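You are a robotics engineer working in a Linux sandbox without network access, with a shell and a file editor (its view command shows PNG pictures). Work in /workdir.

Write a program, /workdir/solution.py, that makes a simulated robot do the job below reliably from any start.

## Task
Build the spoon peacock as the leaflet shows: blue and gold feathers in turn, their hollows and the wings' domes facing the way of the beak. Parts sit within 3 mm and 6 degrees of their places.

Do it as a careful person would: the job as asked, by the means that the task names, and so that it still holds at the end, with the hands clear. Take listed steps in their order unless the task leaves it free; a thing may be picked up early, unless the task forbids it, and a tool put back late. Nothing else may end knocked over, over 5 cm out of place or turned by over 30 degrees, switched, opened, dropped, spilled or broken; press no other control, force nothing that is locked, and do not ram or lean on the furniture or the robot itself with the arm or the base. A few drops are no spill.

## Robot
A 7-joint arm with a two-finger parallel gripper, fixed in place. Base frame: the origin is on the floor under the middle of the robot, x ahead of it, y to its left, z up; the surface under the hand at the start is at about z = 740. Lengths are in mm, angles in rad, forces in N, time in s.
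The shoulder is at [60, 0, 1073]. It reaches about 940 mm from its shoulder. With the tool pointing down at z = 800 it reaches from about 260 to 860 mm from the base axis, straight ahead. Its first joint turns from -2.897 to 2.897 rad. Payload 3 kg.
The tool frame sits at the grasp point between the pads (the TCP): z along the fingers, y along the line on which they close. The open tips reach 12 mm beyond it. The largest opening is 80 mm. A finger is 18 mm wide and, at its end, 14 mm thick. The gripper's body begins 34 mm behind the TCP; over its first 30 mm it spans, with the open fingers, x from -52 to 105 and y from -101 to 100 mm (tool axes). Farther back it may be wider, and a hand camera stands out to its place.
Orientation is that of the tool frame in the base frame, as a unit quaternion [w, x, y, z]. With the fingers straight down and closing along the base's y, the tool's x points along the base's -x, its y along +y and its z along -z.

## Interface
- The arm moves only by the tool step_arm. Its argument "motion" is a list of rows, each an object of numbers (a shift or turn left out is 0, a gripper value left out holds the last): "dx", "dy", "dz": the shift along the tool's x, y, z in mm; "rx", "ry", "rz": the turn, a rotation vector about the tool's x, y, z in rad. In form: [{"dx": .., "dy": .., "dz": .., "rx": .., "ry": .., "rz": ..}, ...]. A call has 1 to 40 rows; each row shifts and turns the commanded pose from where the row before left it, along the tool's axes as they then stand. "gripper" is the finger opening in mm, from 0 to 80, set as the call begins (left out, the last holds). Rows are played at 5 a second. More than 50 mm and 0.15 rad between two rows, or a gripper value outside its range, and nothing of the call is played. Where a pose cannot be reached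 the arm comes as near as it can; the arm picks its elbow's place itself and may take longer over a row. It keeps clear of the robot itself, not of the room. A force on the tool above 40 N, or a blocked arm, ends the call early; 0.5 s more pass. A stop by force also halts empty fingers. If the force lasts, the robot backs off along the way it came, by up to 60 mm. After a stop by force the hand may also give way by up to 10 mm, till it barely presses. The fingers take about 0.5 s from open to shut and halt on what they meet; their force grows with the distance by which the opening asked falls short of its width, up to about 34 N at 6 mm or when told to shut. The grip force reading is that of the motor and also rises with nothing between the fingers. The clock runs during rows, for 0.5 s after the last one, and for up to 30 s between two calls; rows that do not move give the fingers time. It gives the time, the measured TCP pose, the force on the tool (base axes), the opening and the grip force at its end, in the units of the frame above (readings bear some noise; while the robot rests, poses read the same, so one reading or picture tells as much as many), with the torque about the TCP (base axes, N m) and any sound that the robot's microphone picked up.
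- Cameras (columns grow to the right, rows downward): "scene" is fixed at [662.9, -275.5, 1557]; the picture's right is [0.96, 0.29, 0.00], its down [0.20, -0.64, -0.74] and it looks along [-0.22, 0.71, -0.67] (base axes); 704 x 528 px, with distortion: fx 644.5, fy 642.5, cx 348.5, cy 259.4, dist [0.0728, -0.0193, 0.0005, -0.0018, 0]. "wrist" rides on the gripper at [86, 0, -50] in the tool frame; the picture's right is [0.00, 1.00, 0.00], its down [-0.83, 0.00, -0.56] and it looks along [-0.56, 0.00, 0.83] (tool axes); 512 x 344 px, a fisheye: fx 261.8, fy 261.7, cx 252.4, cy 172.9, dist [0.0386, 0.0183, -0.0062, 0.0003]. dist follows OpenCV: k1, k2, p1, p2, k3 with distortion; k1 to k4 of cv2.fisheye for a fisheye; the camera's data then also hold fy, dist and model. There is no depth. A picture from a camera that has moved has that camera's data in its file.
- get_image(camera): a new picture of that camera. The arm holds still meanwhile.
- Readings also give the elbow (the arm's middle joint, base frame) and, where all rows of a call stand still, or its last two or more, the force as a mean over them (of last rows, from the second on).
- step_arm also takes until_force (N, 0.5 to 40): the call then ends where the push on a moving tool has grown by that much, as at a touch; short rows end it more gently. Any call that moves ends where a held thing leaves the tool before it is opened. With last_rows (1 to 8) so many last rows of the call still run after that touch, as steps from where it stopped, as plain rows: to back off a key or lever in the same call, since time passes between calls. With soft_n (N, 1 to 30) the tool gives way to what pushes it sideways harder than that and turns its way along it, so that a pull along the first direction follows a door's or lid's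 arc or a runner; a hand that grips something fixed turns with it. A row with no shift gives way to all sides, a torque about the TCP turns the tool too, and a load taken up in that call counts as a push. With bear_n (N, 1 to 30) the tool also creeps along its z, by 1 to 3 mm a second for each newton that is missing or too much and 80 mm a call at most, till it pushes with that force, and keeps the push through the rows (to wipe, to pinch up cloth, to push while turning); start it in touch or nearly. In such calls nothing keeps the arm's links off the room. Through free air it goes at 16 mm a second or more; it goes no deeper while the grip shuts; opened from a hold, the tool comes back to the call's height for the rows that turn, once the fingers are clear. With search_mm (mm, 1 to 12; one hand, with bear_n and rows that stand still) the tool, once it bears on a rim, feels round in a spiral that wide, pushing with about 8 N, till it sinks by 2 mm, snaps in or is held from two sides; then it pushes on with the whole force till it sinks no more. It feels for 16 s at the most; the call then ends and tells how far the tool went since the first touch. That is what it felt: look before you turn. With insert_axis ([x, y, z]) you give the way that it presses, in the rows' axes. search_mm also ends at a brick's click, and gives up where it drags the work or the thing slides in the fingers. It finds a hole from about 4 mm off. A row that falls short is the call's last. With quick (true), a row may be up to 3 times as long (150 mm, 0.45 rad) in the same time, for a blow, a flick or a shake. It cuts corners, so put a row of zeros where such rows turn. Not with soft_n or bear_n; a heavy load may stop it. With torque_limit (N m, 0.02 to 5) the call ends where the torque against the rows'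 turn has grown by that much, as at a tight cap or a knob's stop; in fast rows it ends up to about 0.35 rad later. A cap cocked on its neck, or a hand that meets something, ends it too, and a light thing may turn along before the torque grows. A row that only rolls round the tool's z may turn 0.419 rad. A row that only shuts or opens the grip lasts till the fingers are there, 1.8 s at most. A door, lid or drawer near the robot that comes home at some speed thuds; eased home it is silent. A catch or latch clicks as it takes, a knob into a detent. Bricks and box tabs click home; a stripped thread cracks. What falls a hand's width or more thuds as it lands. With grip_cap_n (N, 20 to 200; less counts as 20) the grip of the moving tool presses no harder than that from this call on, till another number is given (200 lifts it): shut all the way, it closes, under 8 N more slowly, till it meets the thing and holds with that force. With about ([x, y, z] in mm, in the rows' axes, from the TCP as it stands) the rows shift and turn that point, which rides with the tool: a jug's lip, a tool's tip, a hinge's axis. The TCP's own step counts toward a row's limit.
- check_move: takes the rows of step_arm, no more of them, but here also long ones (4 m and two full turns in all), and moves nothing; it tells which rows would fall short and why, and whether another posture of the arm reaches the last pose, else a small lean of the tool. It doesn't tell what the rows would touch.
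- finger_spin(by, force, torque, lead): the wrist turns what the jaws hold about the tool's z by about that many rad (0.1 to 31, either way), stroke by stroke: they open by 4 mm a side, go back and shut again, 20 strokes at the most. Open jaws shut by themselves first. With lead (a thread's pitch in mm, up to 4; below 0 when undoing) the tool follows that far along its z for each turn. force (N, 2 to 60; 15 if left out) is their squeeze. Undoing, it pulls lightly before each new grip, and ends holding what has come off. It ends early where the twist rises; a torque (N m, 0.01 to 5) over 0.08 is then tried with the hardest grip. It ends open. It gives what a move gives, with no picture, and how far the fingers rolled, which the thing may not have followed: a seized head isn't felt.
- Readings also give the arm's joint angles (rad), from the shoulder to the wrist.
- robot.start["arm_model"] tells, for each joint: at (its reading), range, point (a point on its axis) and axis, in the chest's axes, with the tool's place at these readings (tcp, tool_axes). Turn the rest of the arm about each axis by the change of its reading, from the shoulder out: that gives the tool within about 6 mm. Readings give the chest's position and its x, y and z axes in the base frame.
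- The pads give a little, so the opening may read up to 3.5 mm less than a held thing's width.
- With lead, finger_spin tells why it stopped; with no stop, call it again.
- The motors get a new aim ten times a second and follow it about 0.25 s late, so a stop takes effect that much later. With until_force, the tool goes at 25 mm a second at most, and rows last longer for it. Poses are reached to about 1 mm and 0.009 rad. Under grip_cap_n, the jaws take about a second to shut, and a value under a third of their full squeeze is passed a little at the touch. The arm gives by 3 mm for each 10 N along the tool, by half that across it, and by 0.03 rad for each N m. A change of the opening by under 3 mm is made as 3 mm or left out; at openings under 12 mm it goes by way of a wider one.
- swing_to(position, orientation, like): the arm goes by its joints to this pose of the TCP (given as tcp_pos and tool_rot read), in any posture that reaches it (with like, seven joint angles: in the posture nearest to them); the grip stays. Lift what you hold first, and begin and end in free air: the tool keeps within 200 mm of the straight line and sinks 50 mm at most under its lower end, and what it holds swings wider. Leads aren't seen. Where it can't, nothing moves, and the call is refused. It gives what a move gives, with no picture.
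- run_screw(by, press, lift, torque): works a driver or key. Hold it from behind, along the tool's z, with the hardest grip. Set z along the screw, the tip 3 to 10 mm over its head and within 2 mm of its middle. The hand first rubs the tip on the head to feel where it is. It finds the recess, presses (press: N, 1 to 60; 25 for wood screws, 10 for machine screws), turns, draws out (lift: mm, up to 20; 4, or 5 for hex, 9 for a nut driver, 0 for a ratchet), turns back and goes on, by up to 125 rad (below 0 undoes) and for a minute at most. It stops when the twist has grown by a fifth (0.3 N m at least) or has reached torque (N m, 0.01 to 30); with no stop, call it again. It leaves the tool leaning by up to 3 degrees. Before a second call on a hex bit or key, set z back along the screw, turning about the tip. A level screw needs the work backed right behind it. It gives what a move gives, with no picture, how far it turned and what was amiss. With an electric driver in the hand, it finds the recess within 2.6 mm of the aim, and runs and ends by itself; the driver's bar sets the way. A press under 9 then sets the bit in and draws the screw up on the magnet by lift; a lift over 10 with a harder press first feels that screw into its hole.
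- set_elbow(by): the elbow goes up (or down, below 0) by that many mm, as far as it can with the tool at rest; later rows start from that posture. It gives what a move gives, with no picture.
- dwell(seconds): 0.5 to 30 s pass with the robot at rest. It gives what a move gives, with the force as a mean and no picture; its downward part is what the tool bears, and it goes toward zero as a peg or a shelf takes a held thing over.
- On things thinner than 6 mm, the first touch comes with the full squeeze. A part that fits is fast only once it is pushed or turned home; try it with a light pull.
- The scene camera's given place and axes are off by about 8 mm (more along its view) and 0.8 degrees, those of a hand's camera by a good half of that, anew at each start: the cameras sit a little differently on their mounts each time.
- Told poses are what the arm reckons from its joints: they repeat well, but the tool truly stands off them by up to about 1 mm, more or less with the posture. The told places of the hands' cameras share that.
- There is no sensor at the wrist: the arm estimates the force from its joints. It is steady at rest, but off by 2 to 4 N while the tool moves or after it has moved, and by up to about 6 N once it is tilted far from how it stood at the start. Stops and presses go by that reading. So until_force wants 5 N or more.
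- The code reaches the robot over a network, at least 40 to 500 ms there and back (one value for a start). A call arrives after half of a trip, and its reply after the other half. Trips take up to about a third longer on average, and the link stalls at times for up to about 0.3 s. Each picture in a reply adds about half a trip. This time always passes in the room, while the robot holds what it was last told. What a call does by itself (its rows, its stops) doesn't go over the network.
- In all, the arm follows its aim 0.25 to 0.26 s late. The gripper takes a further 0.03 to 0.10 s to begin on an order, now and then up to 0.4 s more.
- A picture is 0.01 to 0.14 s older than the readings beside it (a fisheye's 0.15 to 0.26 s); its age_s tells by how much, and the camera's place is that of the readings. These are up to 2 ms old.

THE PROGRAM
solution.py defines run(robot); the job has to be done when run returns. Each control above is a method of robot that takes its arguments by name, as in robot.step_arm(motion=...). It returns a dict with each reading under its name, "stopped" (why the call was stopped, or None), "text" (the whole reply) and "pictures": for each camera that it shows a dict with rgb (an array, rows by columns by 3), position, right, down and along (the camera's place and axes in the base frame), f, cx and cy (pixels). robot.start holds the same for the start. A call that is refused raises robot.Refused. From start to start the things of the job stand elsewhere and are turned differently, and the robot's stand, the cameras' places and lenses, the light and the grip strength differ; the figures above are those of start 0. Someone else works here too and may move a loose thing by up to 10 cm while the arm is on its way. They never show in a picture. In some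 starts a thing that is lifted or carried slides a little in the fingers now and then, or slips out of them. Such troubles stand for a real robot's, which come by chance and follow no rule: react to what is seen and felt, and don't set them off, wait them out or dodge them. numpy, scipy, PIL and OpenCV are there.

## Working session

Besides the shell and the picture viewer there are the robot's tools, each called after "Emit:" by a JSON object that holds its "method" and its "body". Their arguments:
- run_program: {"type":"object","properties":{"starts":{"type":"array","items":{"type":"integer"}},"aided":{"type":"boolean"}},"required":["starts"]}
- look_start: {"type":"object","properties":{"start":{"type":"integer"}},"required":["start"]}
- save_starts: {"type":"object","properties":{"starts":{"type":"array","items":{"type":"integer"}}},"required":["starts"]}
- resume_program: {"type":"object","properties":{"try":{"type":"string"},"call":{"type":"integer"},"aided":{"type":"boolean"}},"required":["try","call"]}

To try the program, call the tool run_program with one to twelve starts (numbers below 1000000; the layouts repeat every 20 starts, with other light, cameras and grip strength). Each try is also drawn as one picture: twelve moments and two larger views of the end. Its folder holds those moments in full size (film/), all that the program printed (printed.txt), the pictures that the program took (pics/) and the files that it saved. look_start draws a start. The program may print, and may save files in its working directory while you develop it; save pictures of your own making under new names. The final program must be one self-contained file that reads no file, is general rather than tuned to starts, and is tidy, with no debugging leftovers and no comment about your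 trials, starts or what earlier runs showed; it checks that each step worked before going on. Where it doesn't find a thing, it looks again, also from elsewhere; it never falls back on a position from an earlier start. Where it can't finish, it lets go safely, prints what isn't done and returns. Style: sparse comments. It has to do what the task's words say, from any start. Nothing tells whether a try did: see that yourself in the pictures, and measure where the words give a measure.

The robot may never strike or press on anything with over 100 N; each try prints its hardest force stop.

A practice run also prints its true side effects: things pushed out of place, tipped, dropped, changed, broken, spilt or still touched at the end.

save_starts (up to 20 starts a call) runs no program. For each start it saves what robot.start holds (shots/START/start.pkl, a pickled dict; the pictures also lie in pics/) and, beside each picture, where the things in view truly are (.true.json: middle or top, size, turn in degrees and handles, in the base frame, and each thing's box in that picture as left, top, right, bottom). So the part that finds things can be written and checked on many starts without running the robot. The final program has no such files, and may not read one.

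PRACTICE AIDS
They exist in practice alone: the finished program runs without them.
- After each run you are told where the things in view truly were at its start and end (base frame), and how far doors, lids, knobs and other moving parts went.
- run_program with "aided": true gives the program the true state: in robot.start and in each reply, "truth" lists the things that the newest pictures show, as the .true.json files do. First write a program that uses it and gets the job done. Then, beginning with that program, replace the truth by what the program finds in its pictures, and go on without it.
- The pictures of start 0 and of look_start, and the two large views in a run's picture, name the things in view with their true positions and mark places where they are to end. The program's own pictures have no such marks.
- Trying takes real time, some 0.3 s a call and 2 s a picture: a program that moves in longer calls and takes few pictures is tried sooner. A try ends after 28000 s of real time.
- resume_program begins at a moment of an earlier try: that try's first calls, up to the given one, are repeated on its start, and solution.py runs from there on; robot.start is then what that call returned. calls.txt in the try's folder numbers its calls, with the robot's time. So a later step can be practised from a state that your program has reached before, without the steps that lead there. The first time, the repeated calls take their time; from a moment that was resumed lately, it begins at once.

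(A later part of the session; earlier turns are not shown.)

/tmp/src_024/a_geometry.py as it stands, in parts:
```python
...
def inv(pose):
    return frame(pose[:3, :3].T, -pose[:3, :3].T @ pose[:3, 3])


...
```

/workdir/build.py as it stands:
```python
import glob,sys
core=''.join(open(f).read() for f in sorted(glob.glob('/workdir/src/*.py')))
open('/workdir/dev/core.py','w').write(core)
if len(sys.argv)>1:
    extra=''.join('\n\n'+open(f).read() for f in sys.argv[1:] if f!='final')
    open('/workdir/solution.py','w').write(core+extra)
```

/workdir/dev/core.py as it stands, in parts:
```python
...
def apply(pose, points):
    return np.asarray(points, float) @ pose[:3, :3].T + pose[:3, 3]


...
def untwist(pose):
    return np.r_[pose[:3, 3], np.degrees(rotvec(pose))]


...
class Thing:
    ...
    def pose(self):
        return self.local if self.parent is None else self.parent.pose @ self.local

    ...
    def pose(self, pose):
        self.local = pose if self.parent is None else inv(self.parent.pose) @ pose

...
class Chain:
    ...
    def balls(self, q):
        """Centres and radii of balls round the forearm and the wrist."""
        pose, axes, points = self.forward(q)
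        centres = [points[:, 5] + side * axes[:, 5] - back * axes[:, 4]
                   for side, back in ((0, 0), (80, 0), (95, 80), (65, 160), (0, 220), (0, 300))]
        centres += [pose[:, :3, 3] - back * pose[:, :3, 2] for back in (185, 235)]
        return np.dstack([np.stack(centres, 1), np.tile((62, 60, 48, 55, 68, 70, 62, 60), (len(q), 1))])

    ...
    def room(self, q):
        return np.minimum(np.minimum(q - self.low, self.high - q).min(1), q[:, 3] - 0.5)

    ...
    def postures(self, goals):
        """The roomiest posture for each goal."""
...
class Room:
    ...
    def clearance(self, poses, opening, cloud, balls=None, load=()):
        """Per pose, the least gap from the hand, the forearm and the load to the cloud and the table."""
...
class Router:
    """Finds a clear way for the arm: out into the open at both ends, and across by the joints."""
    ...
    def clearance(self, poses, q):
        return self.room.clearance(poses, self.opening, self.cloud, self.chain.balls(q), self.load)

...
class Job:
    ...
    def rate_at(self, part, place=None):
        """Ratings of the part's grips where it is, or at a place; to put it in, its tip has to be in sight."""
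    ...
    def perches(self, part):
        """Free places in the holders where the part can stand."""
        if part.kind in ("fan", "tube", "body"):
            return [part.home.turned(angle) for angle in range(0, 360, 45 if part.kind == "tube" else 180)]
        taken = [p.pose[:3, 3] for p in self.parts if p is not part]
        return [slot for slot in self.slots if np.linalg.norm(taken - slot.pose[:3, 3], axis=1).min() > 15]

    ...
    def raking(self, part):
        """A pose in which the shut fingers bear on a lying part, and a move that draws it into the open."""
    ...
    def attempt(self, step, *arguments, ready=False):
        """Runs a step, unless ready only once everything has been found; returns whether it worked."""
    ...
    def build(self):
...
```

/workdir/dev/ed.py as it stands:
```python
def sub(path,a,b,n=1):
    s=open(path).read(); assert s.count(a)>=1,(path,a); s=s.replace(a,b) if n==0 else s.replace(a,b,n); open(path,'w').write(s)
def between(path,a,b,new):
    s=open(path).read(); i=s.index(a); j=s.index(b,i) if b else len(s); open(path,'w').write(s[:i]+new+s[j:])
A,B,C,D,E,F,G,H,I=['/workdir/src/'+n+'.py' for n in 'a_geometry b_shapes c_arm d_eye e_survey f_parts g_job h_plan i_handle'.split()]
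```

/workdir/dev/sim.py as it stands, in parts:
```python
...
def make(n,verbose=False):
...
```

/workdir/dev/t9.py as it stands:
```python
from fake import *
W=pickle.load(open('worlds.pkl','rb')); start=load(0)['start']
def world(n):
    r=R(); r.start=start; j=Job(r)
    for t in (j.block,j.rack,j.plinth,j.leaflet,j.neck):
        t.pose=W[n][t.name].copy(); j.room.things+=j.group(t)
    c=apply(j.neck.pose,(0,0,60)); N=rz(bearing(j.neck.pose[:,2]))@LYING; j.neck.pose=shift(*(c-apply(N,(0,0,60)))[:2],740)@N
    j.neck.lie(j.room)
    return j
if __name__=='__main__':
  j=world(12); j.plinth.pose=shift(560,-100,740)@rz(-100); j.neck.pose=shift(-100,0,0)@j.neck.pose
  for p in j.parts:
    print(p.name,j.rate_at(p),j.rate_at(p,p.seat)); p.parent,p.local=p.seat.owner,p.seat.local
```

```bash
cd /workdir/dev; pkill -f simdrop; cat a.txt | cut -c1-200; cat > t45.py <<'E'
from sim import *
import io,contextlib,cProfile,pstats
j=make(15)
class Stop(Exception): pass
def rake(p): raise Stop
j.rake=rake
try: j.build()
except Stop: pass
print(j.row); p=j.neck; print(untwist(p.pose),untwist(j.plinth.pose),apply(inv(j.plinth.pose),p.pose[:3,3]))
print(len(p.grips),j.rate_at(p).round(2)); print(j.rate_at(p,p.seat).round(2))
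for pl in j.perches(p): print(pl.owner.name,untwist(pl.local).round(),j.rate_at(p,pl).round(1))
pickle.dump([(t.name,t.pose) for t in j.room.things],open('/tmp/st.pkl','wb'))
pr=cProfile.Profile(); pr.enable(); r=j.raking(p); pr.disable(); print(r[1]); pstats.Stats(pr).sort_stats('cumtime').print_stats(8)
E
timeout 400 python t45.py 2>&1 | cut -c1-190 | awk 'NR<14 || NR>30'
```

```text
no clear way was found
no clear way was found
no clear way was found
['pl', 'ne7', '!no clear way was found@take!', 'ne7', '!no clear way was found@take!', 'ne7', '!no clear way was found@take!', 'fa1', 'fe0', 'fe0', 'fe0', 'fe0', 'fe0', 'fe0', 'fe0', 'tu0', 
[572.9  258.97 744.   -62.09  69.03  58.86] [487.04 320.   740.     0.     0.   -80.7 ] [74.1  74.86  4.  ]
23 [0. 0. 0. 0. 0. 0. 0. 0. 0. 0. 0. 0. 0. 0. 0. 0. 0. 0. 0. 0. 0. 0. 0.]
[0.77 0.8  0.23 0.73 0.73 0.   0.   0.   0.   0.   0.   0.   0.   0.   0.   0.   0.   0.   0.   0.   0.   0.   0.  ]
block [ 80. -70.   4.   0.   0.   0.] [1.  0.9 0.9 0.7 0.  0.  0.5 0.  0.  0.  0.  0.  0.  0.  0.  0.  0.  0.  0.  0.3 0.  0.  0. ]
block [ 80. -70.   4.   0.   0. 180.] [0.  0.  0.  0.  0.7 0.  0.  0.  0.  0.  0.  0.  0.  0.  0.  0.  0.  0.  0.  0.  0.  0.  0. ]
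rack [-50. -40.   4.   0.   0.   0.] [0.3 0.9 0.  0.7 0.7 0.  0.5 0.  0.  0.  0.  0.  0.  0.  0.  0.  0.  0.  0.3 0.3 0.  0.  0. ]
rack [-50. -40.   4.   0.   0. 180.] [1.  0.9 0.9 0.7 0.7 0.  1.  0.  0.  0.  0.  0.  0.  0.  0.  0.  0.  0.  0.  0.5 0.  0.  0. ]
rack [  0. -40.   4.   0.   0.   0.] [0.  0.8 0.  0.7 0.7 0.  0.4 0.  0.  0.  0.  0.  0.  0.  0.  0.  0.  0.  0.3 0.3 0.  0.  0. ]
rack [  0. -40.   4.   0.   0. 180.] [1.  0.9 0.9 0.7 0.7 0.  1.  0.  0.  0.  0.  0.  0.  0.  0.  0.  0.  0.  0.6 0.7 0.  0.  0. ]
   Ordered by: cumulative time
   List reduced from 199 to 8 due to restriction <8>

   ncalls  tottime  percall  cumtime  percall filename:lineno(function)
        1    0.086    0.086   18.425   18.425 /workdir/dev/core.py:1424(raking)
       64    0.040    0.001   15.291    0.239 /workdir/dev/core.py:1325(rate)
     4207    6.908    0.002   14.750    0.004 /workdir/dev/core.py:393(clearance)
    85967    7.977    0.000    7.977    0.000 {method 'reduce' of 'numpy.ufunc' objects}
    11073    0.008    0.000    5.706    0.001 {method 'sum' of 'numpy.ndarray' objects}
       36    0.003    0.000    3.807    0.106 /workdir/dev/core.py:1342(rate_at)
       36    0.260    0.007    2.677    0.074 /workdir/dev/core.py:382(settled)
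```

```bash
cd /workdir && PYTHONPATH=dev python - <<'E'
from ed import *
between(C,"        middle, half = boxes.mean(1)","class Router","""        middle, half = boxes.mean(1), (boxes[:, 1] - boxes[:, 0]) / 2
        cloud, gaps = np.ascontiguousarray(cloud.T), []

        def within(points, low, high):
            return points[:, ((points > low[:, None]) & (points < high[:, None])).all(0)]

        for k, pose in enumerate(poses):
            gap = (apply(pose, middle)[:, 2] - half @ np.abs(pose[2, :3])).min() - self.table
            near = within(pose[:3, :3].T @ (cloud - pose[:3, 3:]), boxes.min((0, 1)) - 30, boxes.max((0, 1)) + 30)
            squares = sum(np.maximum(np.abs(near[i] - middle[:, i, None]) - half[:, i, None], 0) ** 2 for i in range(3))
            gap = min(gap, np.sqrt(squares.min(initial=900)))
            if balls is not None:
                centres, radii = balls[k, :, :3], balls[k, :, 3]
                near = within(cloud, centres.min(0) - 100, centres.max(0) + 100)
                reach = np.sqrt(sum((near[i] - centres[:, i, None]) ** 2 for i in range(3)).min(1, initial=1e4))
                gap = min(gap, (np.minimum(reach, centres[:, 2] - self.table) - radii).min())
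            gaps.append(gap)
        return np.array(gaps)


""")
E
python build.py; cd dev; cat > t46.py <<'E'
from sim import *
import core
j=make(15); j.attempt(j.set_plinth)
class Stop(Exception): pass
find=Router.find
def f(s):
    try: return find(s)
    except NoWay:
        print('gaps',s.gaps,'spare',s.spare); print(s.postures.round(2)); print([untwist(e).round() for e in s.ends])
        clear=s.clear; C=Counter()
        def c2(poses,q):
            r=clear(poses,q)
            if len(poses)>14: C['none' if q is None else 'room%d'%np.minimum(q-s.chain.low,s.chain.high-q).min(0).argmin() if s.chain.room(q).min()<s.spare else 'gap%d'%(10*s.clearance(poses,q).argmin()/len(q))]+=1
            return r
        s.clear=c2
        try: find(s)
        except NoWay: pass
        print(C); raise Stop
Router.find=f
t=time.time()
try: j.attempt(j.park,j.neck)
except Stop: pass
print(time.time()-t, untwist(j.plinth.pose))
E
timeout 400 python t46.py 2>&1 | cut -c1-190
```

```text
gaps [22. 22.] spare 0.1
[[ 0.8   0.18 -0.19  2.46  0.37  0.39 -1.  ]
 [ 0.04  0.77  0.58  1.85 -0.74  0.68 -3.45]]
[array([ 476.,  287.,  878., -102.,  138.,    9.]), array([592., 356., 801., 136., 112.,   5.])]
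Counter({'none': 13, 'room6': 12, 'gap9': 1})
8.99143123626709 [487.04 320.   740.     0.     0.   -80.7 ]
```

```bash
cd /workdir; ls; wc -l src/*.py
```

```text
build.py
dev
pics
runs
shots
solution.py
src
start0
v
  104 src/a_geometry.py
  162 src/b_shapes.py
  325 src/c_arm.py
  209 src/d_eye.py
  143 src/e_survey.py
  147 src/f_parts.py
  234 src/g_job.py
  219 src/h_plan.py
  328 src/i_handle.py
 1871 total
```

```bash
cd /workdir; cat src/a_geometry.py src/b_shapes.py src/c_arm.py
```

```text
"""Builds the spoon peacock.

Lengths are in mm and angles in degrees, except for joint angles and rotation vectors.
Poses are 4x4 matrices. In the frame of every part, z is up and the beak's way is -y.
"""
import itertools
from collections import Counter

import cv2
import numpy as np
from scipy.spatial import ConvexHull, cKDTree
from scipy.spatial.transform import Rotation

EYE = np.eye(4)


class Trouble(Exception):
    """A step did not work."""


class Moved(Trouble):
    """Something is not where it was last seen."""


class NoWay(Trouble):
    """The arm cannot get to a pose."""


class Slipped(Trouble):
    """What was held has left the fingers."""


# ---------------------------------------------------------------- geometry

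def unit(v):
    v = np.asarray(v, float)
    return v / np.maximum(np.linalg.norm(v, axis=-1, keepdims=True), 1e-12)


def frame(rotation=EYE[:3, :3], position=(0, 0, 0)):
    pose = np.eye(4)
    pose[:3, :3], pose[:3, 3] = rotation, position
    return pose


def shift(x=0, y=0, z=0):
    return frame(position=(x, y, z))


def turn(vector):
    return frame(Rotation.from_rotvec(vector).as_matrix())


def rx(angle):
    return turn([np.radians(angle), 0, 0])


def ry(angle):
    return turn([0, np.radians(angle), 0])


def rz(angle):
    return turn([0, 0, np.radians(angle)])


def inv(pose):
    return frame(pose[:3, :3].T, -pose[:3, :3].T @ pose[:3, 3])


def apply(pose, points):
    return np.asarray(points, float) @ pose[:3, :3].T + pose[:3, 3]


def rotvec(poses):
    return Rotation.from_matrix(poses[..., :3, :3]).as_rotvec()


def twist(x):
    """Pose from a shift and a rotation vector in degrees."""
    return shift(*x[:3]) @ turn(np.radians(x[3:]))


def untwist(pose):
    return np.r_[pose[:3, 3], np.degrees(rotvec(pose))]


def bearing(v):
    return np.degrees(np.arctan2(v[1], v[0]))


def raised(pose, height):
    return shift(z=height) @ pose


def line(a, b, step, angle):
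    """Poses from a (left out) to b, at most step and angle apart."""
    d, w = b[:3, 3] - a[:3, 3], rotvec(inv(a) @ b)
    n = int(np.ceil(max(np.linalg.norm(d) / step, np.degrees(np.linalg.norm(w)) / angle, 1)))
    return [shift(*(d * t)) @ a @ turn(w * t) for t in np.arange(1, n + 1) / n]


def hand(point, yaw, lean=0):
    """Tool pointing down at point, its camera toward yaw and its body leaning toward the camera."""
    return shift(*point) @ rz(yaw) @ ry(lean) @ rx(180)


# ---------------------------------------------------------------- shapes

def box(x, y, z):
    """Corners of a box; a single number is a half width."""
    return np.array(list(itertools.product(*[(-s, s) if np.isscalar(s) else s for s in (x, y, z)])), float)


def lathe(profile, n=20):
    angles = np.arange(n) * 2 * np.pi / n
    return np.array([(r * np.cos(a), r * np.sin(a), z) for r, z in profile for a in angles])


def egg(radii, centre, n=20):
    h = np.linspace(-np.pi / 2, np.pi / 2, n // 2 + 1)
    return lathe(zip(np.cos(h) + 1e-3, np.sin(h)), n) * radii + centre


def rod(a, b, radius, end_radius=None, n=8):
    axis = np.subtract(b, a)
    z = unit(axis)
    x = unit(np.cross(z, [0.3, 0.5, 0.8]))
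    profile = [(radius, 0), (end_radius or radius, np.linalg.norm(axis))]
    return apply(frame(np.c_[x, np.cross(z, x), z], a), lathe(profile, n))


def strap(knots, thickness):
    """Solids along (half width, y, z) knots, with an oval section."""
    knots = np.array(knots, float)
    across = np.cross(unit(np.gradient(knots * (0, 1, 1), axis=0)), (1, 0, 0))
    t = (np.arange(10)[:, None] + 0.5) * np.pi / 5
    rings = [knot * (0, 1, 1) + knot * (1, 0, 0) * np.cos(t) + thickness / 2 * way * np.sin(t)
             for knot, way in zip(knots, across)]
    return [np.vstack(pair) for pair in zip(rings, rings[1:])]


def bowl(width, length, centre, depth):
    """A spoon's bowl, with its dome at y = depth."""
    t = np.arange(28) * 2 * np.pi / 28
    outline = np.c_[width * np.sin(t) * (1 - 0.17 * np.cos(t)), 0 * t, length * np.cos(t)]
    rings = [(1, -0.85 * np.sign(depth))] + [(s, depth * (1 - s ** 2.4)) for s in (1, 0.9, 0.75, 0.55, 0.3, 0.05)]
    return np.vstack([outline * s + (0, y, centre) for s, y in rings])


class Shape:
    """A union of convex solids: its edges serve the eye, its skin the clearance checks."""

    def __init__(self, solids, edge_step=1.5, skin_step=4.0, seams=True):
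        self.corners = np.vstack(solids)
        self.faces, edges, skin = [], [], []
        for index, solid in enumerate(solids):
            hull = ConvexHull(solid)
            planes = hull.equations
            self.faces.append(planes[np.unique(planes.round(4), axis=0, return_index=True)[1]])
            for face, (triangle, neighbours) in enumerate(zip(hull.simplices, hull.neighbors)):
                skin.append(self.fill(solid[triangle], skin_step))
                for k, other in enumerate(neighbours):
                    if other > face and planes[face, :3] @ planes[other, :3] < 0.99999:
                        a, b = solid[np.delete(triangle, k)]
                        length = np.linalg.norm(b - a)
                        n = max(1, round(length / edge_step))
                        edges += [np.r_[a + (b - a) * (i + 0.5) / n, unit(b - a), planes[face, :3],
                                        planes[other, :3], length / n, index] for i in range(n)]
        edges = np.array(edges)
        for index, planes in enumerate(self.faces):
            outside = (edges[:, :3] @ planes[:, :3].T + planes[:, 3]).max(1) > (-0.02 if seams else 0.02)
            edges = edges[outside | (edges[:, 13] == index)]
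        self.points, self.tangents, self.left, self.right = np.split(edges[:, :12], 4, axis=1)
        self.lengths, self.owner = edges[:, 12], edges[:, 13]
        self.crease = (self.left * self.right).sum(1) < 0.6
        self.lengths = self.lengths * np.where(np.abs(self.points / (4.1, 1.1, 2.1)).max(1) < 1, 4, 1)  # a tang's tip counts more
        skin = np.vstack([self.corners] + skin)
        self.skin = skin[np.unique((skin / skin_step).round(), axis=0, return_index=True)[1]]
        self.middle = self.skin.mean(0)
        self.balls = [(s.mean(0), np.linalg.norm(s - s.mean(0), axis=1).max()) for s in solids]

    @staticmethod
    def fill(triangle, step):
        n = int(np.linalg.norm(triangle - np.roll(triangle, 1, 0), axis=1).max() / step) + 1
        i, j = np.triu_indices(n + 1)
        return np.c_[i, j - i, n - j] / n @ triangle

    def hides(self, points, eye, owner=None):
        hidden = np.zeros(len(points), bool)
        sight = unit(points - eye)
        for index, (planes, (centre, radius)) in enumerate(zip(self.faces, self.balls)):
            near = (sight @ (centre - eye)) ** 2 > (centre - eye) @ (centre - eye) - radius ** 2
            near = np.flatnonzero(near if owner is None else near & (owner != index))
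            if not len(near):
                continue
            a = points[near] @ planes[:, :3].T + planes[:, 3] + 0.05
            b = planes[:, :3] @ eye + planes[:, 3] + 0.05
            t = a / np.where(a == b, 1e-9, a - b)
            hidden[near] |= np.where(b < a, t, 0).max(1).clip(0) < np.where(b > a, t, 1).min(1).clip(None, 1)
        return hidden

    def outline(self, eye):
        """Indices of the edge points that show from eye."""
        sight = unit(eye - self.points)
        a, b = (self.left * sight).sum(1), (self.right * sight).sum(1)
        shown = np.flatnonzero(((a > 0) != (b > 0)) | (self.crease & (a > 0.1) & (b > 0.1)))
        return shown[~self.hides(self.points[shown], eye, self.owner[shown])]


def make_shapes():
    def tang(length):
        return np.vstack([box(2.6, 0.5, (0, 0.1)), box(4, 1, (2, length))])

    def socket(pose, length):
        return apply(pose, box(6.3, 3.45, (-length, 0)))

    fan_rim = [(54.6 * np.sin(a), y, 54.6 * np.cos(a))
               for a in np.radians(np.arange(-63, 64, 18)) for y in (-3.85, 3.85)]
    spine = np.c_[np.linspace(3.5, 3, 11), (0.2, -1.7, -2.6, -2.4, -0.3, 2.3, 3.9, 4.4, 4.2, 2.1, -2.3),
                  (20, 25, 29, 33, 39, 46, 52, 57, 62, 68, 76)]
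    pins = [lathe([(3, 28), (3, 79), (2, 80)]) + (x, -16, 0) for x in (-12, 12)]
    pegs = [lathe([(3, 20), (3, 30)], 8) + (x, 50, 0) for x in (-77, -53)]
    return {
        "leaflet": Shape([apply(rx(60), box(210, (0, 297), (-1, 0))), box(210, (0, 150), (0, 1))], 12, 14),
        "block": Shape([box(105, 100, (0, 20)), box((40, 50), (65, 75), (20, 50))] + pegs, 5, 9),
        "rack": Shape([box(100, 65, (0, 20))], 5, 9),
        "plinth": Shape([box(69.55, 54.55, (0, 27.6)), box(5, (33, 43), (28, 68))] + pins, 2.5, 6),
        "fan": Shape([np.array(fan_rim + [(0, -3.85, -4.8), (0, 3.85, -4.8)]), box(7.3, 7.3, (-28, 2.4))]),
        "feather": Shape([np.vstack([tang(20), box(2.35, 1, (90, 91))]), bowl(14, 23.8, 112, 6.1)]),
        "tang": Shape([tang(18)], 0.5),
        "tube": Shape([lathe([(5.85, 0), (5.85, 34)])]),
        "body": Shape([egg((23, 34.8, 18), (0, 0, 36.2), 28), socket(shift(0, -21.9, 70), 24)]
                      + [socket(shift(28.3 * s, 12.1, 62.5) @ ry(45 * s), 24) for s in (-1, 1)]
                      + [lathe([(5.5, 0), (5.5, 25)]) + (x, 0, 0) for x in (-12, 12)]),
        "wing": Shape([tang(25), bowl(18.1, 29, 53, -8.1)]),
        "neck": Shape([tang(21), egg((8.3, 10.6, 7.4), (0, -5.5, 81.4)), socket(shift(0, -4, 102), 17),
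                       rod((0, -13, 80.4), (0, -29.4, 79.1), 3.2, 0.3)] + strap(spine, 1.9), seams=False),
        "crest": Shape([tang(28)] + [s for x, z in ((-11, 46), (0, 48), (11, 46))
                                     for s in (egg(2.5, (x, 0, z), 10), rod((x / 5, 0, 27), (x, 0, z), 1.1))], 1.0, 3),
    }


class Thing:
    """A shape whose pose is kept relative to what carries it."""

    def __init__(self, name, shape, parent=None, local=EYE):
        self.name, self.shape, self.parent, self.local = name, shape, parent, local

    @property
    def pose(self):
        return self.local if self.parent is None else self.parent.pose @ self.local

    @pose.setter
    def pose(self, pose):
        self.local = pose if self.parent is None else inv(self.parent.pose) @ pose

    def rest_on(self, parent):
        pose, self.parent = self.pose, parent
        self.pose = pose

    def stack(self):
        """This thing and those that bear it, from the lowest up."""
        return (self.parent.stack() if isinstance(self.parent, Thing) else []) + [self]

    def rides(self, other):
        return any(other in (thing, thing.parent) for thing in self.stack())


# ---------------------------------------------------------------- arm

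BOARDS = ("block", "rack", "plinth")


def hand_boxes(opening):
    """Lower and upper corners of boxes round the hand, in the tool frame."""
    h = opening / 2
    boxes = [((-20, -103, -64), (20, 103, -34)), ((-31, -104, -122), (31, 104, -64)),
             ((-53, -18, -81), (-20, 18, -41)), ((75, -16, -84), (114, 16, -41)), ((20, -8, -104), (90, 8, -62)),
             ((-47, -92, -160), (47, 47, -105))]
    for near, far, low, high in ((h, h + 14.5, -8, 12), (h + 4, h + 20, -15, -8), (h + 10, h + 27, -34, -15)):
        boxes += [((-9.5, near, low), (9.5, far, high)), ((-9.5, -far, low), (9.5, -near, high))]
    return np.array(boxes, float)


class Chain:
    """Kinematics of the arm, for many postures at once."""

    def __init__(self, start):
        model, chest = start["arm_model"], np.array(start["chest position"])
        self.zero = np.array(model["at"])
        self.low, self.high = np.array(model["range"]).T
        self.points, self.axes = np.array(model["point"]) + chest, unit(model["axis"])
        axes = Rotation.from_matrix(np.array(model["tool_axes"]).T).as_matrix()
        self.tool = frame(axes, np.array(model["tcp"]) + chest)

    def forward(self, q):
        pose = np.tile(EYE, (len(q), 1, 1))
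        axes, points = [], []
        for angle, axis, point in zip((q - self.zero).T, self.axes, self.points):
            axes.append(pose[:, :3, :3] @ axis)
            points.append(pose[:, :3, :3] @ point + pose[:, :3, 3])
            cross = np.cross(np.eye(3), axis)
            step = np.tile(EYE, (len(q), 1, 1))
            step[:, :3, :3] += np.sin(angle)[:, None, None] * cross + (1 - np.cos(angle))[:, None, None] * cross @ cross
            step[:, :3, 3] = point - step[:, :3, :3] @ point
            pose = pose @ step
        return pose @ self.tool, np.stack(axes, 1), np.stack(points, 1)

    def balls(self, q):
        """Centres and radii of balls round the forearm and the wrist."""
        pose, axes, points = self.forward(q)
        centres = [points[:, 5] + side * axes[:, 5] - back * axes[:, 4]
                   for side, back in ((0, 0), (80, 0), (95, 80), (65, 160), (0, 220), (0, 300))]
        centres += [pose[:, :3, 3] - back * pose[:, :3, 2] for back in (185, 235)]
        return np.dstack([np.stack(centres, 1), np.tile((62, 60, 48, 55, 68, 70, 62, 60), (len(q), 1))])

    def step(self, q, goals, wish):
        """The least step of the joints toward the goals, and how far off these were."""
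        pose, axes, points = self.forward(q)
        error = np.c_[(goals - pose)[:, :3, 3] / 300, rotvec(goals[:, :3, :3] @ pose[:, :3, :3].transpose(0, 2, 1))]
        jac = np.concatenate([np.cross(axes, pose[:, None, :3, 3] - points) / 300, axes], 2)
        inverse = jac @ np.linalg.inv(jac.transpose(0, 2, 1) @ jac + 1e-3 * np.eye(6))
        step = wish + (inverse @ (error[..., None] - jac.transpose(0, 2, 1) @ wish[..., None]))[..., 0]
        step /= np.maximum(1, np.abs(step).max(1, keepdims=True) / 0.4)
        return np.clip(q + step, self.low, self.high), np.linalg.norm(error, axis=1)

    def strain(self, q):
        return (2 * q - self.low - self.high) / (self.high - self.low)

    def room(self, q):
        return np.minimum(np.minimum(q - self.low, self.high - q).min(1), q[:, 3] - 0.5)

    def solve(self, goals, seeds):
        """Elbow-up postures near the seeds, and how much room each leaves (below 0: out of reach)."""
        q = np.array(np.broadcast_to(seeds, (len(goals), 7)))
        for iteration in range(30):
            q, error = self.step(q, goals, -(self.strain(q) ** 9 + 0.5 * q * np.eye(7)[2]) * (iteration < 24))
        return q, np.where(error < 0.004, np.minimum(self.room(q), 2 * np.hypot(q[:, 5], q[:, 4] / 8)), -1)

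    def follow(self, q, poses):
        """The postures that the arm takes along closely spaced poses; None if it would fall short."""
        postures = [np.array([q])]
        for pose in poses:
            q, error = self.step(postures[-1], pose[None], -0.4 * self.strain(postures[-1]) ** 31)
            if error[0] > 0.2:
                return None
            postures.append(q)
        return np.vstack(postures[1:])

    def postures(self, goals):
        """The roomiest posture for each goal."""
        goals = np.tile(goals, (2, 1, 1))
        azimuth = np.arctan2(goals[:, 1, 3], goals[:, 0, 3] - self.points[0, 0])
        roll = (azimuth + np.pi - np.arctan2(goals[:, 1, 0], goals[:, 0, 0])) % (2 * np.pi)
        seeds = np.tile([0, 0.2, 0, 2.0, 0, 0.9, 0], (len(goals), 1))
        seeds[:, 0], seeds[:, 6] = azimuth, roll - np.repeat([0, 2 * np.pi], len(goals) // 2)
        q, room = self.solve(goals, np.clip(seeds, self.low, self.high))
        q, room = q.reshape(2, -1, 7), room.reshape(2, -1)
        best = (np.minimum(room, 0.6) - 0.2 * np.abs(q[..., 2]) * (room > 0)).argmax(0), np.arange(room.shape[1])
        return q[best], room[best]


class Room:
    """What stands on the table."""

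    def __init__(self, table):
        self.table, self.things = table, []

    def cloud(self, skip=()):
        clouds = [apply(t.pose, t.shape.skin) for t in self.things if t not in skip]
        return np.vstack(clouds + [np.zeros((1, 3))])

    def ground(self, points):
        """Height of the table or the board under each point."""
        heights = np.full(points.shape[:-1], self.table)
        for board in self.things:
            if board.name in BOARDS:
                size = board.shape.corners[:8].max(0)
                heights[(np.abs(apply(inv(board.pose), points)[..., :2]) < size[:2]).all(-1)] = self.table + size[2]
        return heights

    def settled(self, shape, pose, reach=24):
        """The pose after it has tipped and sunk until its middle lies lowest."""
        tilts = np.radians(np.mgrid[-1:1.01:0.08, -1:1.01:0.08, :1].reshape(3, -1).T * reach)
        for tilts in (tilts, tilts / 10):
            middle = apply(pose, shape.middle)
            points = (apply(pose, np.vstack([shape.corners, shape.skin[::3]])) - middle) @ Rotation.from_rotvec(-tilts).as_matrix() + middle
            lifts = (self.ground(points) - points[..., 2]).max(1)
            best = (lifts + 20 * (tilts ** 2).sum(1)).argmin()
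            pose = shift(*middle + (0, 0, lifts[best])) @ turn(tilts[best]) @ shift(*-middle) @ pose
        return pose

    def clearance(self, poses, opening, cloud, balls=None, load=()):
        """Per pose, the least gap from the hand, the forearm and the load to the cloud and the table."""
        boxes = np.array([*hand_boxes(opening), *load])
        middle, half = boxes.mean(1), (boxes[:, 1] - boxes[:, 0]) / 2
        cloud, gaps = np.ascontiguousarray(cloud.T), []

        def within(points, low, high):
            return points[:, ((points > low[:, None]) & (points < high[:, None])).all(0)]

        for k, pose in enumerate(poses):
            gap = (apply(pose, middle)[:, 2] - half @ np.abs(pose[2, :3])).min() - self.table
            near = within(pose[:3, :3].T @ (cloud - pose[:3, 3:]), boxes.min((0, 1)) - 30, boxes.max((0, 1)) + 30)
            squares = sum(np.maximum(np.abs(near[i] - middle[:, i, None]) - half[:, i, None], 0) ** 2 for i in range(3))
            gap = min(gap, np.sqrt(squares.min(initial=900)))
            if balls is not None:
                centres, radii = balls[k, :, :3], balls[k, :, 3]
                near = within(cloud, centres.min(0) - 100, centres.max(0) + 100)
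                reach = np.sqrt(sum((near[i] - centres[:, i, None]) ** 2 for i in range(3)).min(1, initial=1e4))
                gap = min(gap, (np.minimum(reach, centres[:, 2] - self.table) - radii).min())
            gaps.append(gap)
        return np.array(gaps)


class Router:
    """Finds a clear way for the arm: out into the open at both ends, and across by the joints."""

    def __init__(self, arm, goal):
        self.chain, self.room, self.opening = arm.chain, arm.room, arm.opening
        self.cloud, self.load = arm.room.cloud(arm.carried()), arm.load()
        (q_goal,), (spare,) = self.chain.postures([goal])
        if spare < 0.02:
            raise NoWay("a pose is out of reach")
        self.ends, self.postures = np.array([arm.aim, goal]), np.array([arm.reading["joint angles"], q_goal])
        self.gaps = self.clearance(self.ends, self.postures).clip(None, 22)
        self.spare = min(0.1, self.chain.room(self.postures).min() - 0.04)
        self.random, self.care = np.random.default_rng(int(10 * arm.reading["time"])), 1.0

    def clearance(self, poses, q):
        return self.room.clearance(poses, self.opening, self.cloud, self.chain.balls(q), self.load)

    def clear(self, poses, q):
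        """Whether the gaps are wide enough: they have to grow with the distance from the ends."""
        if q is None or self.chain.room(q).min() < self.spare:
            return False
        away = np.linalg.norm((poses[:, None] - self.ends)[:, :, :2] * (100, 100, 100, 1), axis=(2, 3))
        wanted = (self.gaps - 0.3 * np.abs(self.gaps) - 0.3 + 0.15 * away).min(1).clip(None, 25)
        wanted = np.minimum(wanted, self.care * wanted)
        return all((self.clearance(poses[k::4], q[k::4]) >= wanted[k::4]).all() for k in range(min(4, len(q))))

    def leave(self, way, q, tidy):
        """Adds a step toward the open to the way; returns the posture there."""
        last = way[-1]
        inward = -40 * unit(last[:3, 3] * (1, 1, 0))
        steps = [raised(last, 40), shift(*inward) @ raised(last, 30), last @ shift(z=-40)] * tidy
        steps += [shift(*inward / 4) @ raised(last, 15) @ twist(self.random.normal(size=6) * np.repeat([28, 7], 3))
                  for _ in range(10)]
        for step in steps:
            poses = np.array(line(last, step, 10, 3))
            postures = self.chain.follow(q, poses)
            if self.clear(poses, postures):
                way.append(step)
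                return postures[-1]
        return q

    def find(self):
        """The poses of the way, closely spaced."""
        for attempt, self.care in enumerate((1, 1, 0.6, 0.6, 0.6, 0.3, 0.3, 0.3, 0.3, 0.3)):
            ways, tips = [[end] for end in self.ends], self.postures.copy()
            for count in range(12):
                heights = [way[-1][2, 3] for way in ways]
                n = int(np.abs(tips[1] - tips[0]).max() / 0.03) + 2
                across = self.chain.forward(np.linspace(*tips, n))[0]
                across[:, 2, 3] = np.maximum(across[:, 2, 3], np.linspace(*heights, n))
                out, back = ([pose for a, b in zip(way, way[1:]) for pose in line(a, b, 10, 3)]
                             for way in (ways[0], ways[1][::-1]))
                poses = np.array([*across[1:-1], ways[1][-1], *back])
                if self.clear(poses, self.chain.follow(tips[0], poses)):
                    return out + list(poses)
                for side in (0, 1):
                    if heights[side] < min(heights) + 20 + 15 * count:
                        tips[side] = self.leave(ways[side], tips[side], count >= attempt % 4)
        raise NoWay("no clear way was found")


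class Arm:
    """Moves the tool, and keeps track of the commanded pose."""

    def __init__(self, robot, room):
        self.robot, self.room, self.chain = robot, room, Chain(robot.start)
        self.reading = robot.start
        self.aim = self.pose
        self.held, self.width = None, 0.0

    @property
    def pose(self):
        w, x, y, z = self.reading["tool_rot"]
        return frame(Rotation.from_quat([x, y, z, w]).as_matrix(), self.reading["tcp_pos"])

    @property
    def opening(self):
        return self.reading["opening"]

    @property
    def force(self):
        return np.array(self.reading["force"])

    def play(self, poses, **options):
        """Goes through the poses, a row each. Returns whether the last one was reached."""
        for first in range(0, len(poses), 40):
            rows = []
            for pose in poses[first:first + 40]:
                step = inv(self.aim) @ pose
                row = np.r_[step[:3, 3].round(1), rotvec(step).round(3)]
                rows.append(dict(zip(("dx", "dy", "dz", "rx", "ry", "rz"), row.tolist())))
                self.aim = self.aim @ shift(*row[:3]) @ turn(row[3:])
            self.reading = self.robot.step_arm(motion=rows, **options)
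            short = self.reading["stopped"] or "out of reach" in self.reading["text"]
            if short:
                self.aim = self.pose
            if self.held is not None and self.opening < max(0.7, self.width - 4):
                thing, self.held = self.held, None
                thing.rest_on(None)
                self.room.things.remove(thing)
                raise Slipped(f"the {thing.name} slipped out of the fingers")
            if short:
                return False
        return True

    def go(self, *goals, step=30, angle=6, **options):
        """Straight lines, with a rest at each goal."""
        poses, last = [], self.aim
        for goal in goals:
            poses += line(last, goal, step, angle) + [goal]
            last = goal
        return self.play(poses, **options)

    def grip(self, opening):
        self.play([self.aim] * 3, gripper=float(opening))
        return self.opening

    def seize(self, thing, width):
        if self.grip(0) < 0.7 or abs(self.opening - width + 0.5) > (3.0 if width < 10 else 3.5):
            return False
        self.held, self.width = thing, self.opening
        thing.rest_on(self)
        return True

    def release(self, opening, parent):
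        self.held.rest_on(parent)
        self.held = None
        self.grip(opening)

    def creep(self, goals, point=(0, 0, 0), tolerance=0.45):
        """Goes from goal to goal, and corrects the aim until a point on the tool is on their line."""
        lag, way = np.zeros(3), unit((goals[-1] - goals[0])[:3, 3])
        for k, goal in enumerate(goals + goals[-1:] * 4, 1):
            if not self.go(shift(*lag) @ goal, step=3, until_force=10):
                return False
            error = apply(goal, point) - apply(self.pose, point)
            if k >= len(goals) and np.linalg.norm(error - 0.6 * way * (way @ error)) < tolerance:
                break
            lag = np.clip(lag + 0.5 * error, -3, 3)
        return True

    def carried(self):
        return [t for t in self.room.things if self.held is not None and t.rides(self.held)]

    def load(self):
        """Boxes round what the hand carries, in the tool's frame."""
        chunks = [apply(inv(self.pose) @ t.pose, chunk) for t in self.carried()
                  for chunk in np.array_split(t.shape.skin[np.argsort(t.shape.skin[:, 2])], 5)]
        return [(chunk.min(0), chunk.max(0)) for chunk in chunks]

    def lift_elbow(self):
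        now = np.array([self.reading["joint angles"]])
        q, spare = self.chain.solve(self.pose[None], now)
        elbows = self.chain.forward(np.vstack([now, q]))[2][:, 3, 2]
        if spare[0] > 0.05 and elbows[1] > elbows[0] + 15:
            q = self.chain.step(np.linspace(now[0], q[0], 12), np.array([self.pose] * 12), np.zeros((12, 7)))[0]
            gaps = self.room.clearance([self.pose] * 12, self.opening, self.room.cloud(self.carried()), self.chain.balls(q))
            if gaps.min() >= min(gaps[0], 20):
                self.reading = self.robot.set_elbow(by=200)

    def travel(self, goal):
        """Takes a clear way to the goal, in long rows and with a rest at each corner."""
        step, angle = (45, 8) if self.held is None else (32, 6)
        for _ in range(3):
            way, poses = [self.aim] + Router(self, goal).find(), [self.aim]
            moves = unit(np.diff(np.array(way) * (100, 100, 100, 1), axis=0).reshape(-1, 16))
            for pose, after, bend in zip(way[1:], way[2:], (moves[1:] * moves[:-1]).sum(1) < 0.85):
                if bend or len(line(poses[-1], after, step, angle)) > 1:
                    poses += line(poses[-1], pose, step, angle) + [pose] * int(bend)
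            if self.play(poses[1:] + line(poses[-1], goal, step, angle) + [goal]):
                self.lift_elbow()
                self.aim = self.aim @ twist(untwist(inv(self.aim) @ self.pose) * np.repeat([0.5, 0.3], 3))
                return
            if self.reading["stopped"]:
                raise Moved("the arm was stopped on its way")
        raise NoWay("the arm does not get to its goal")
```

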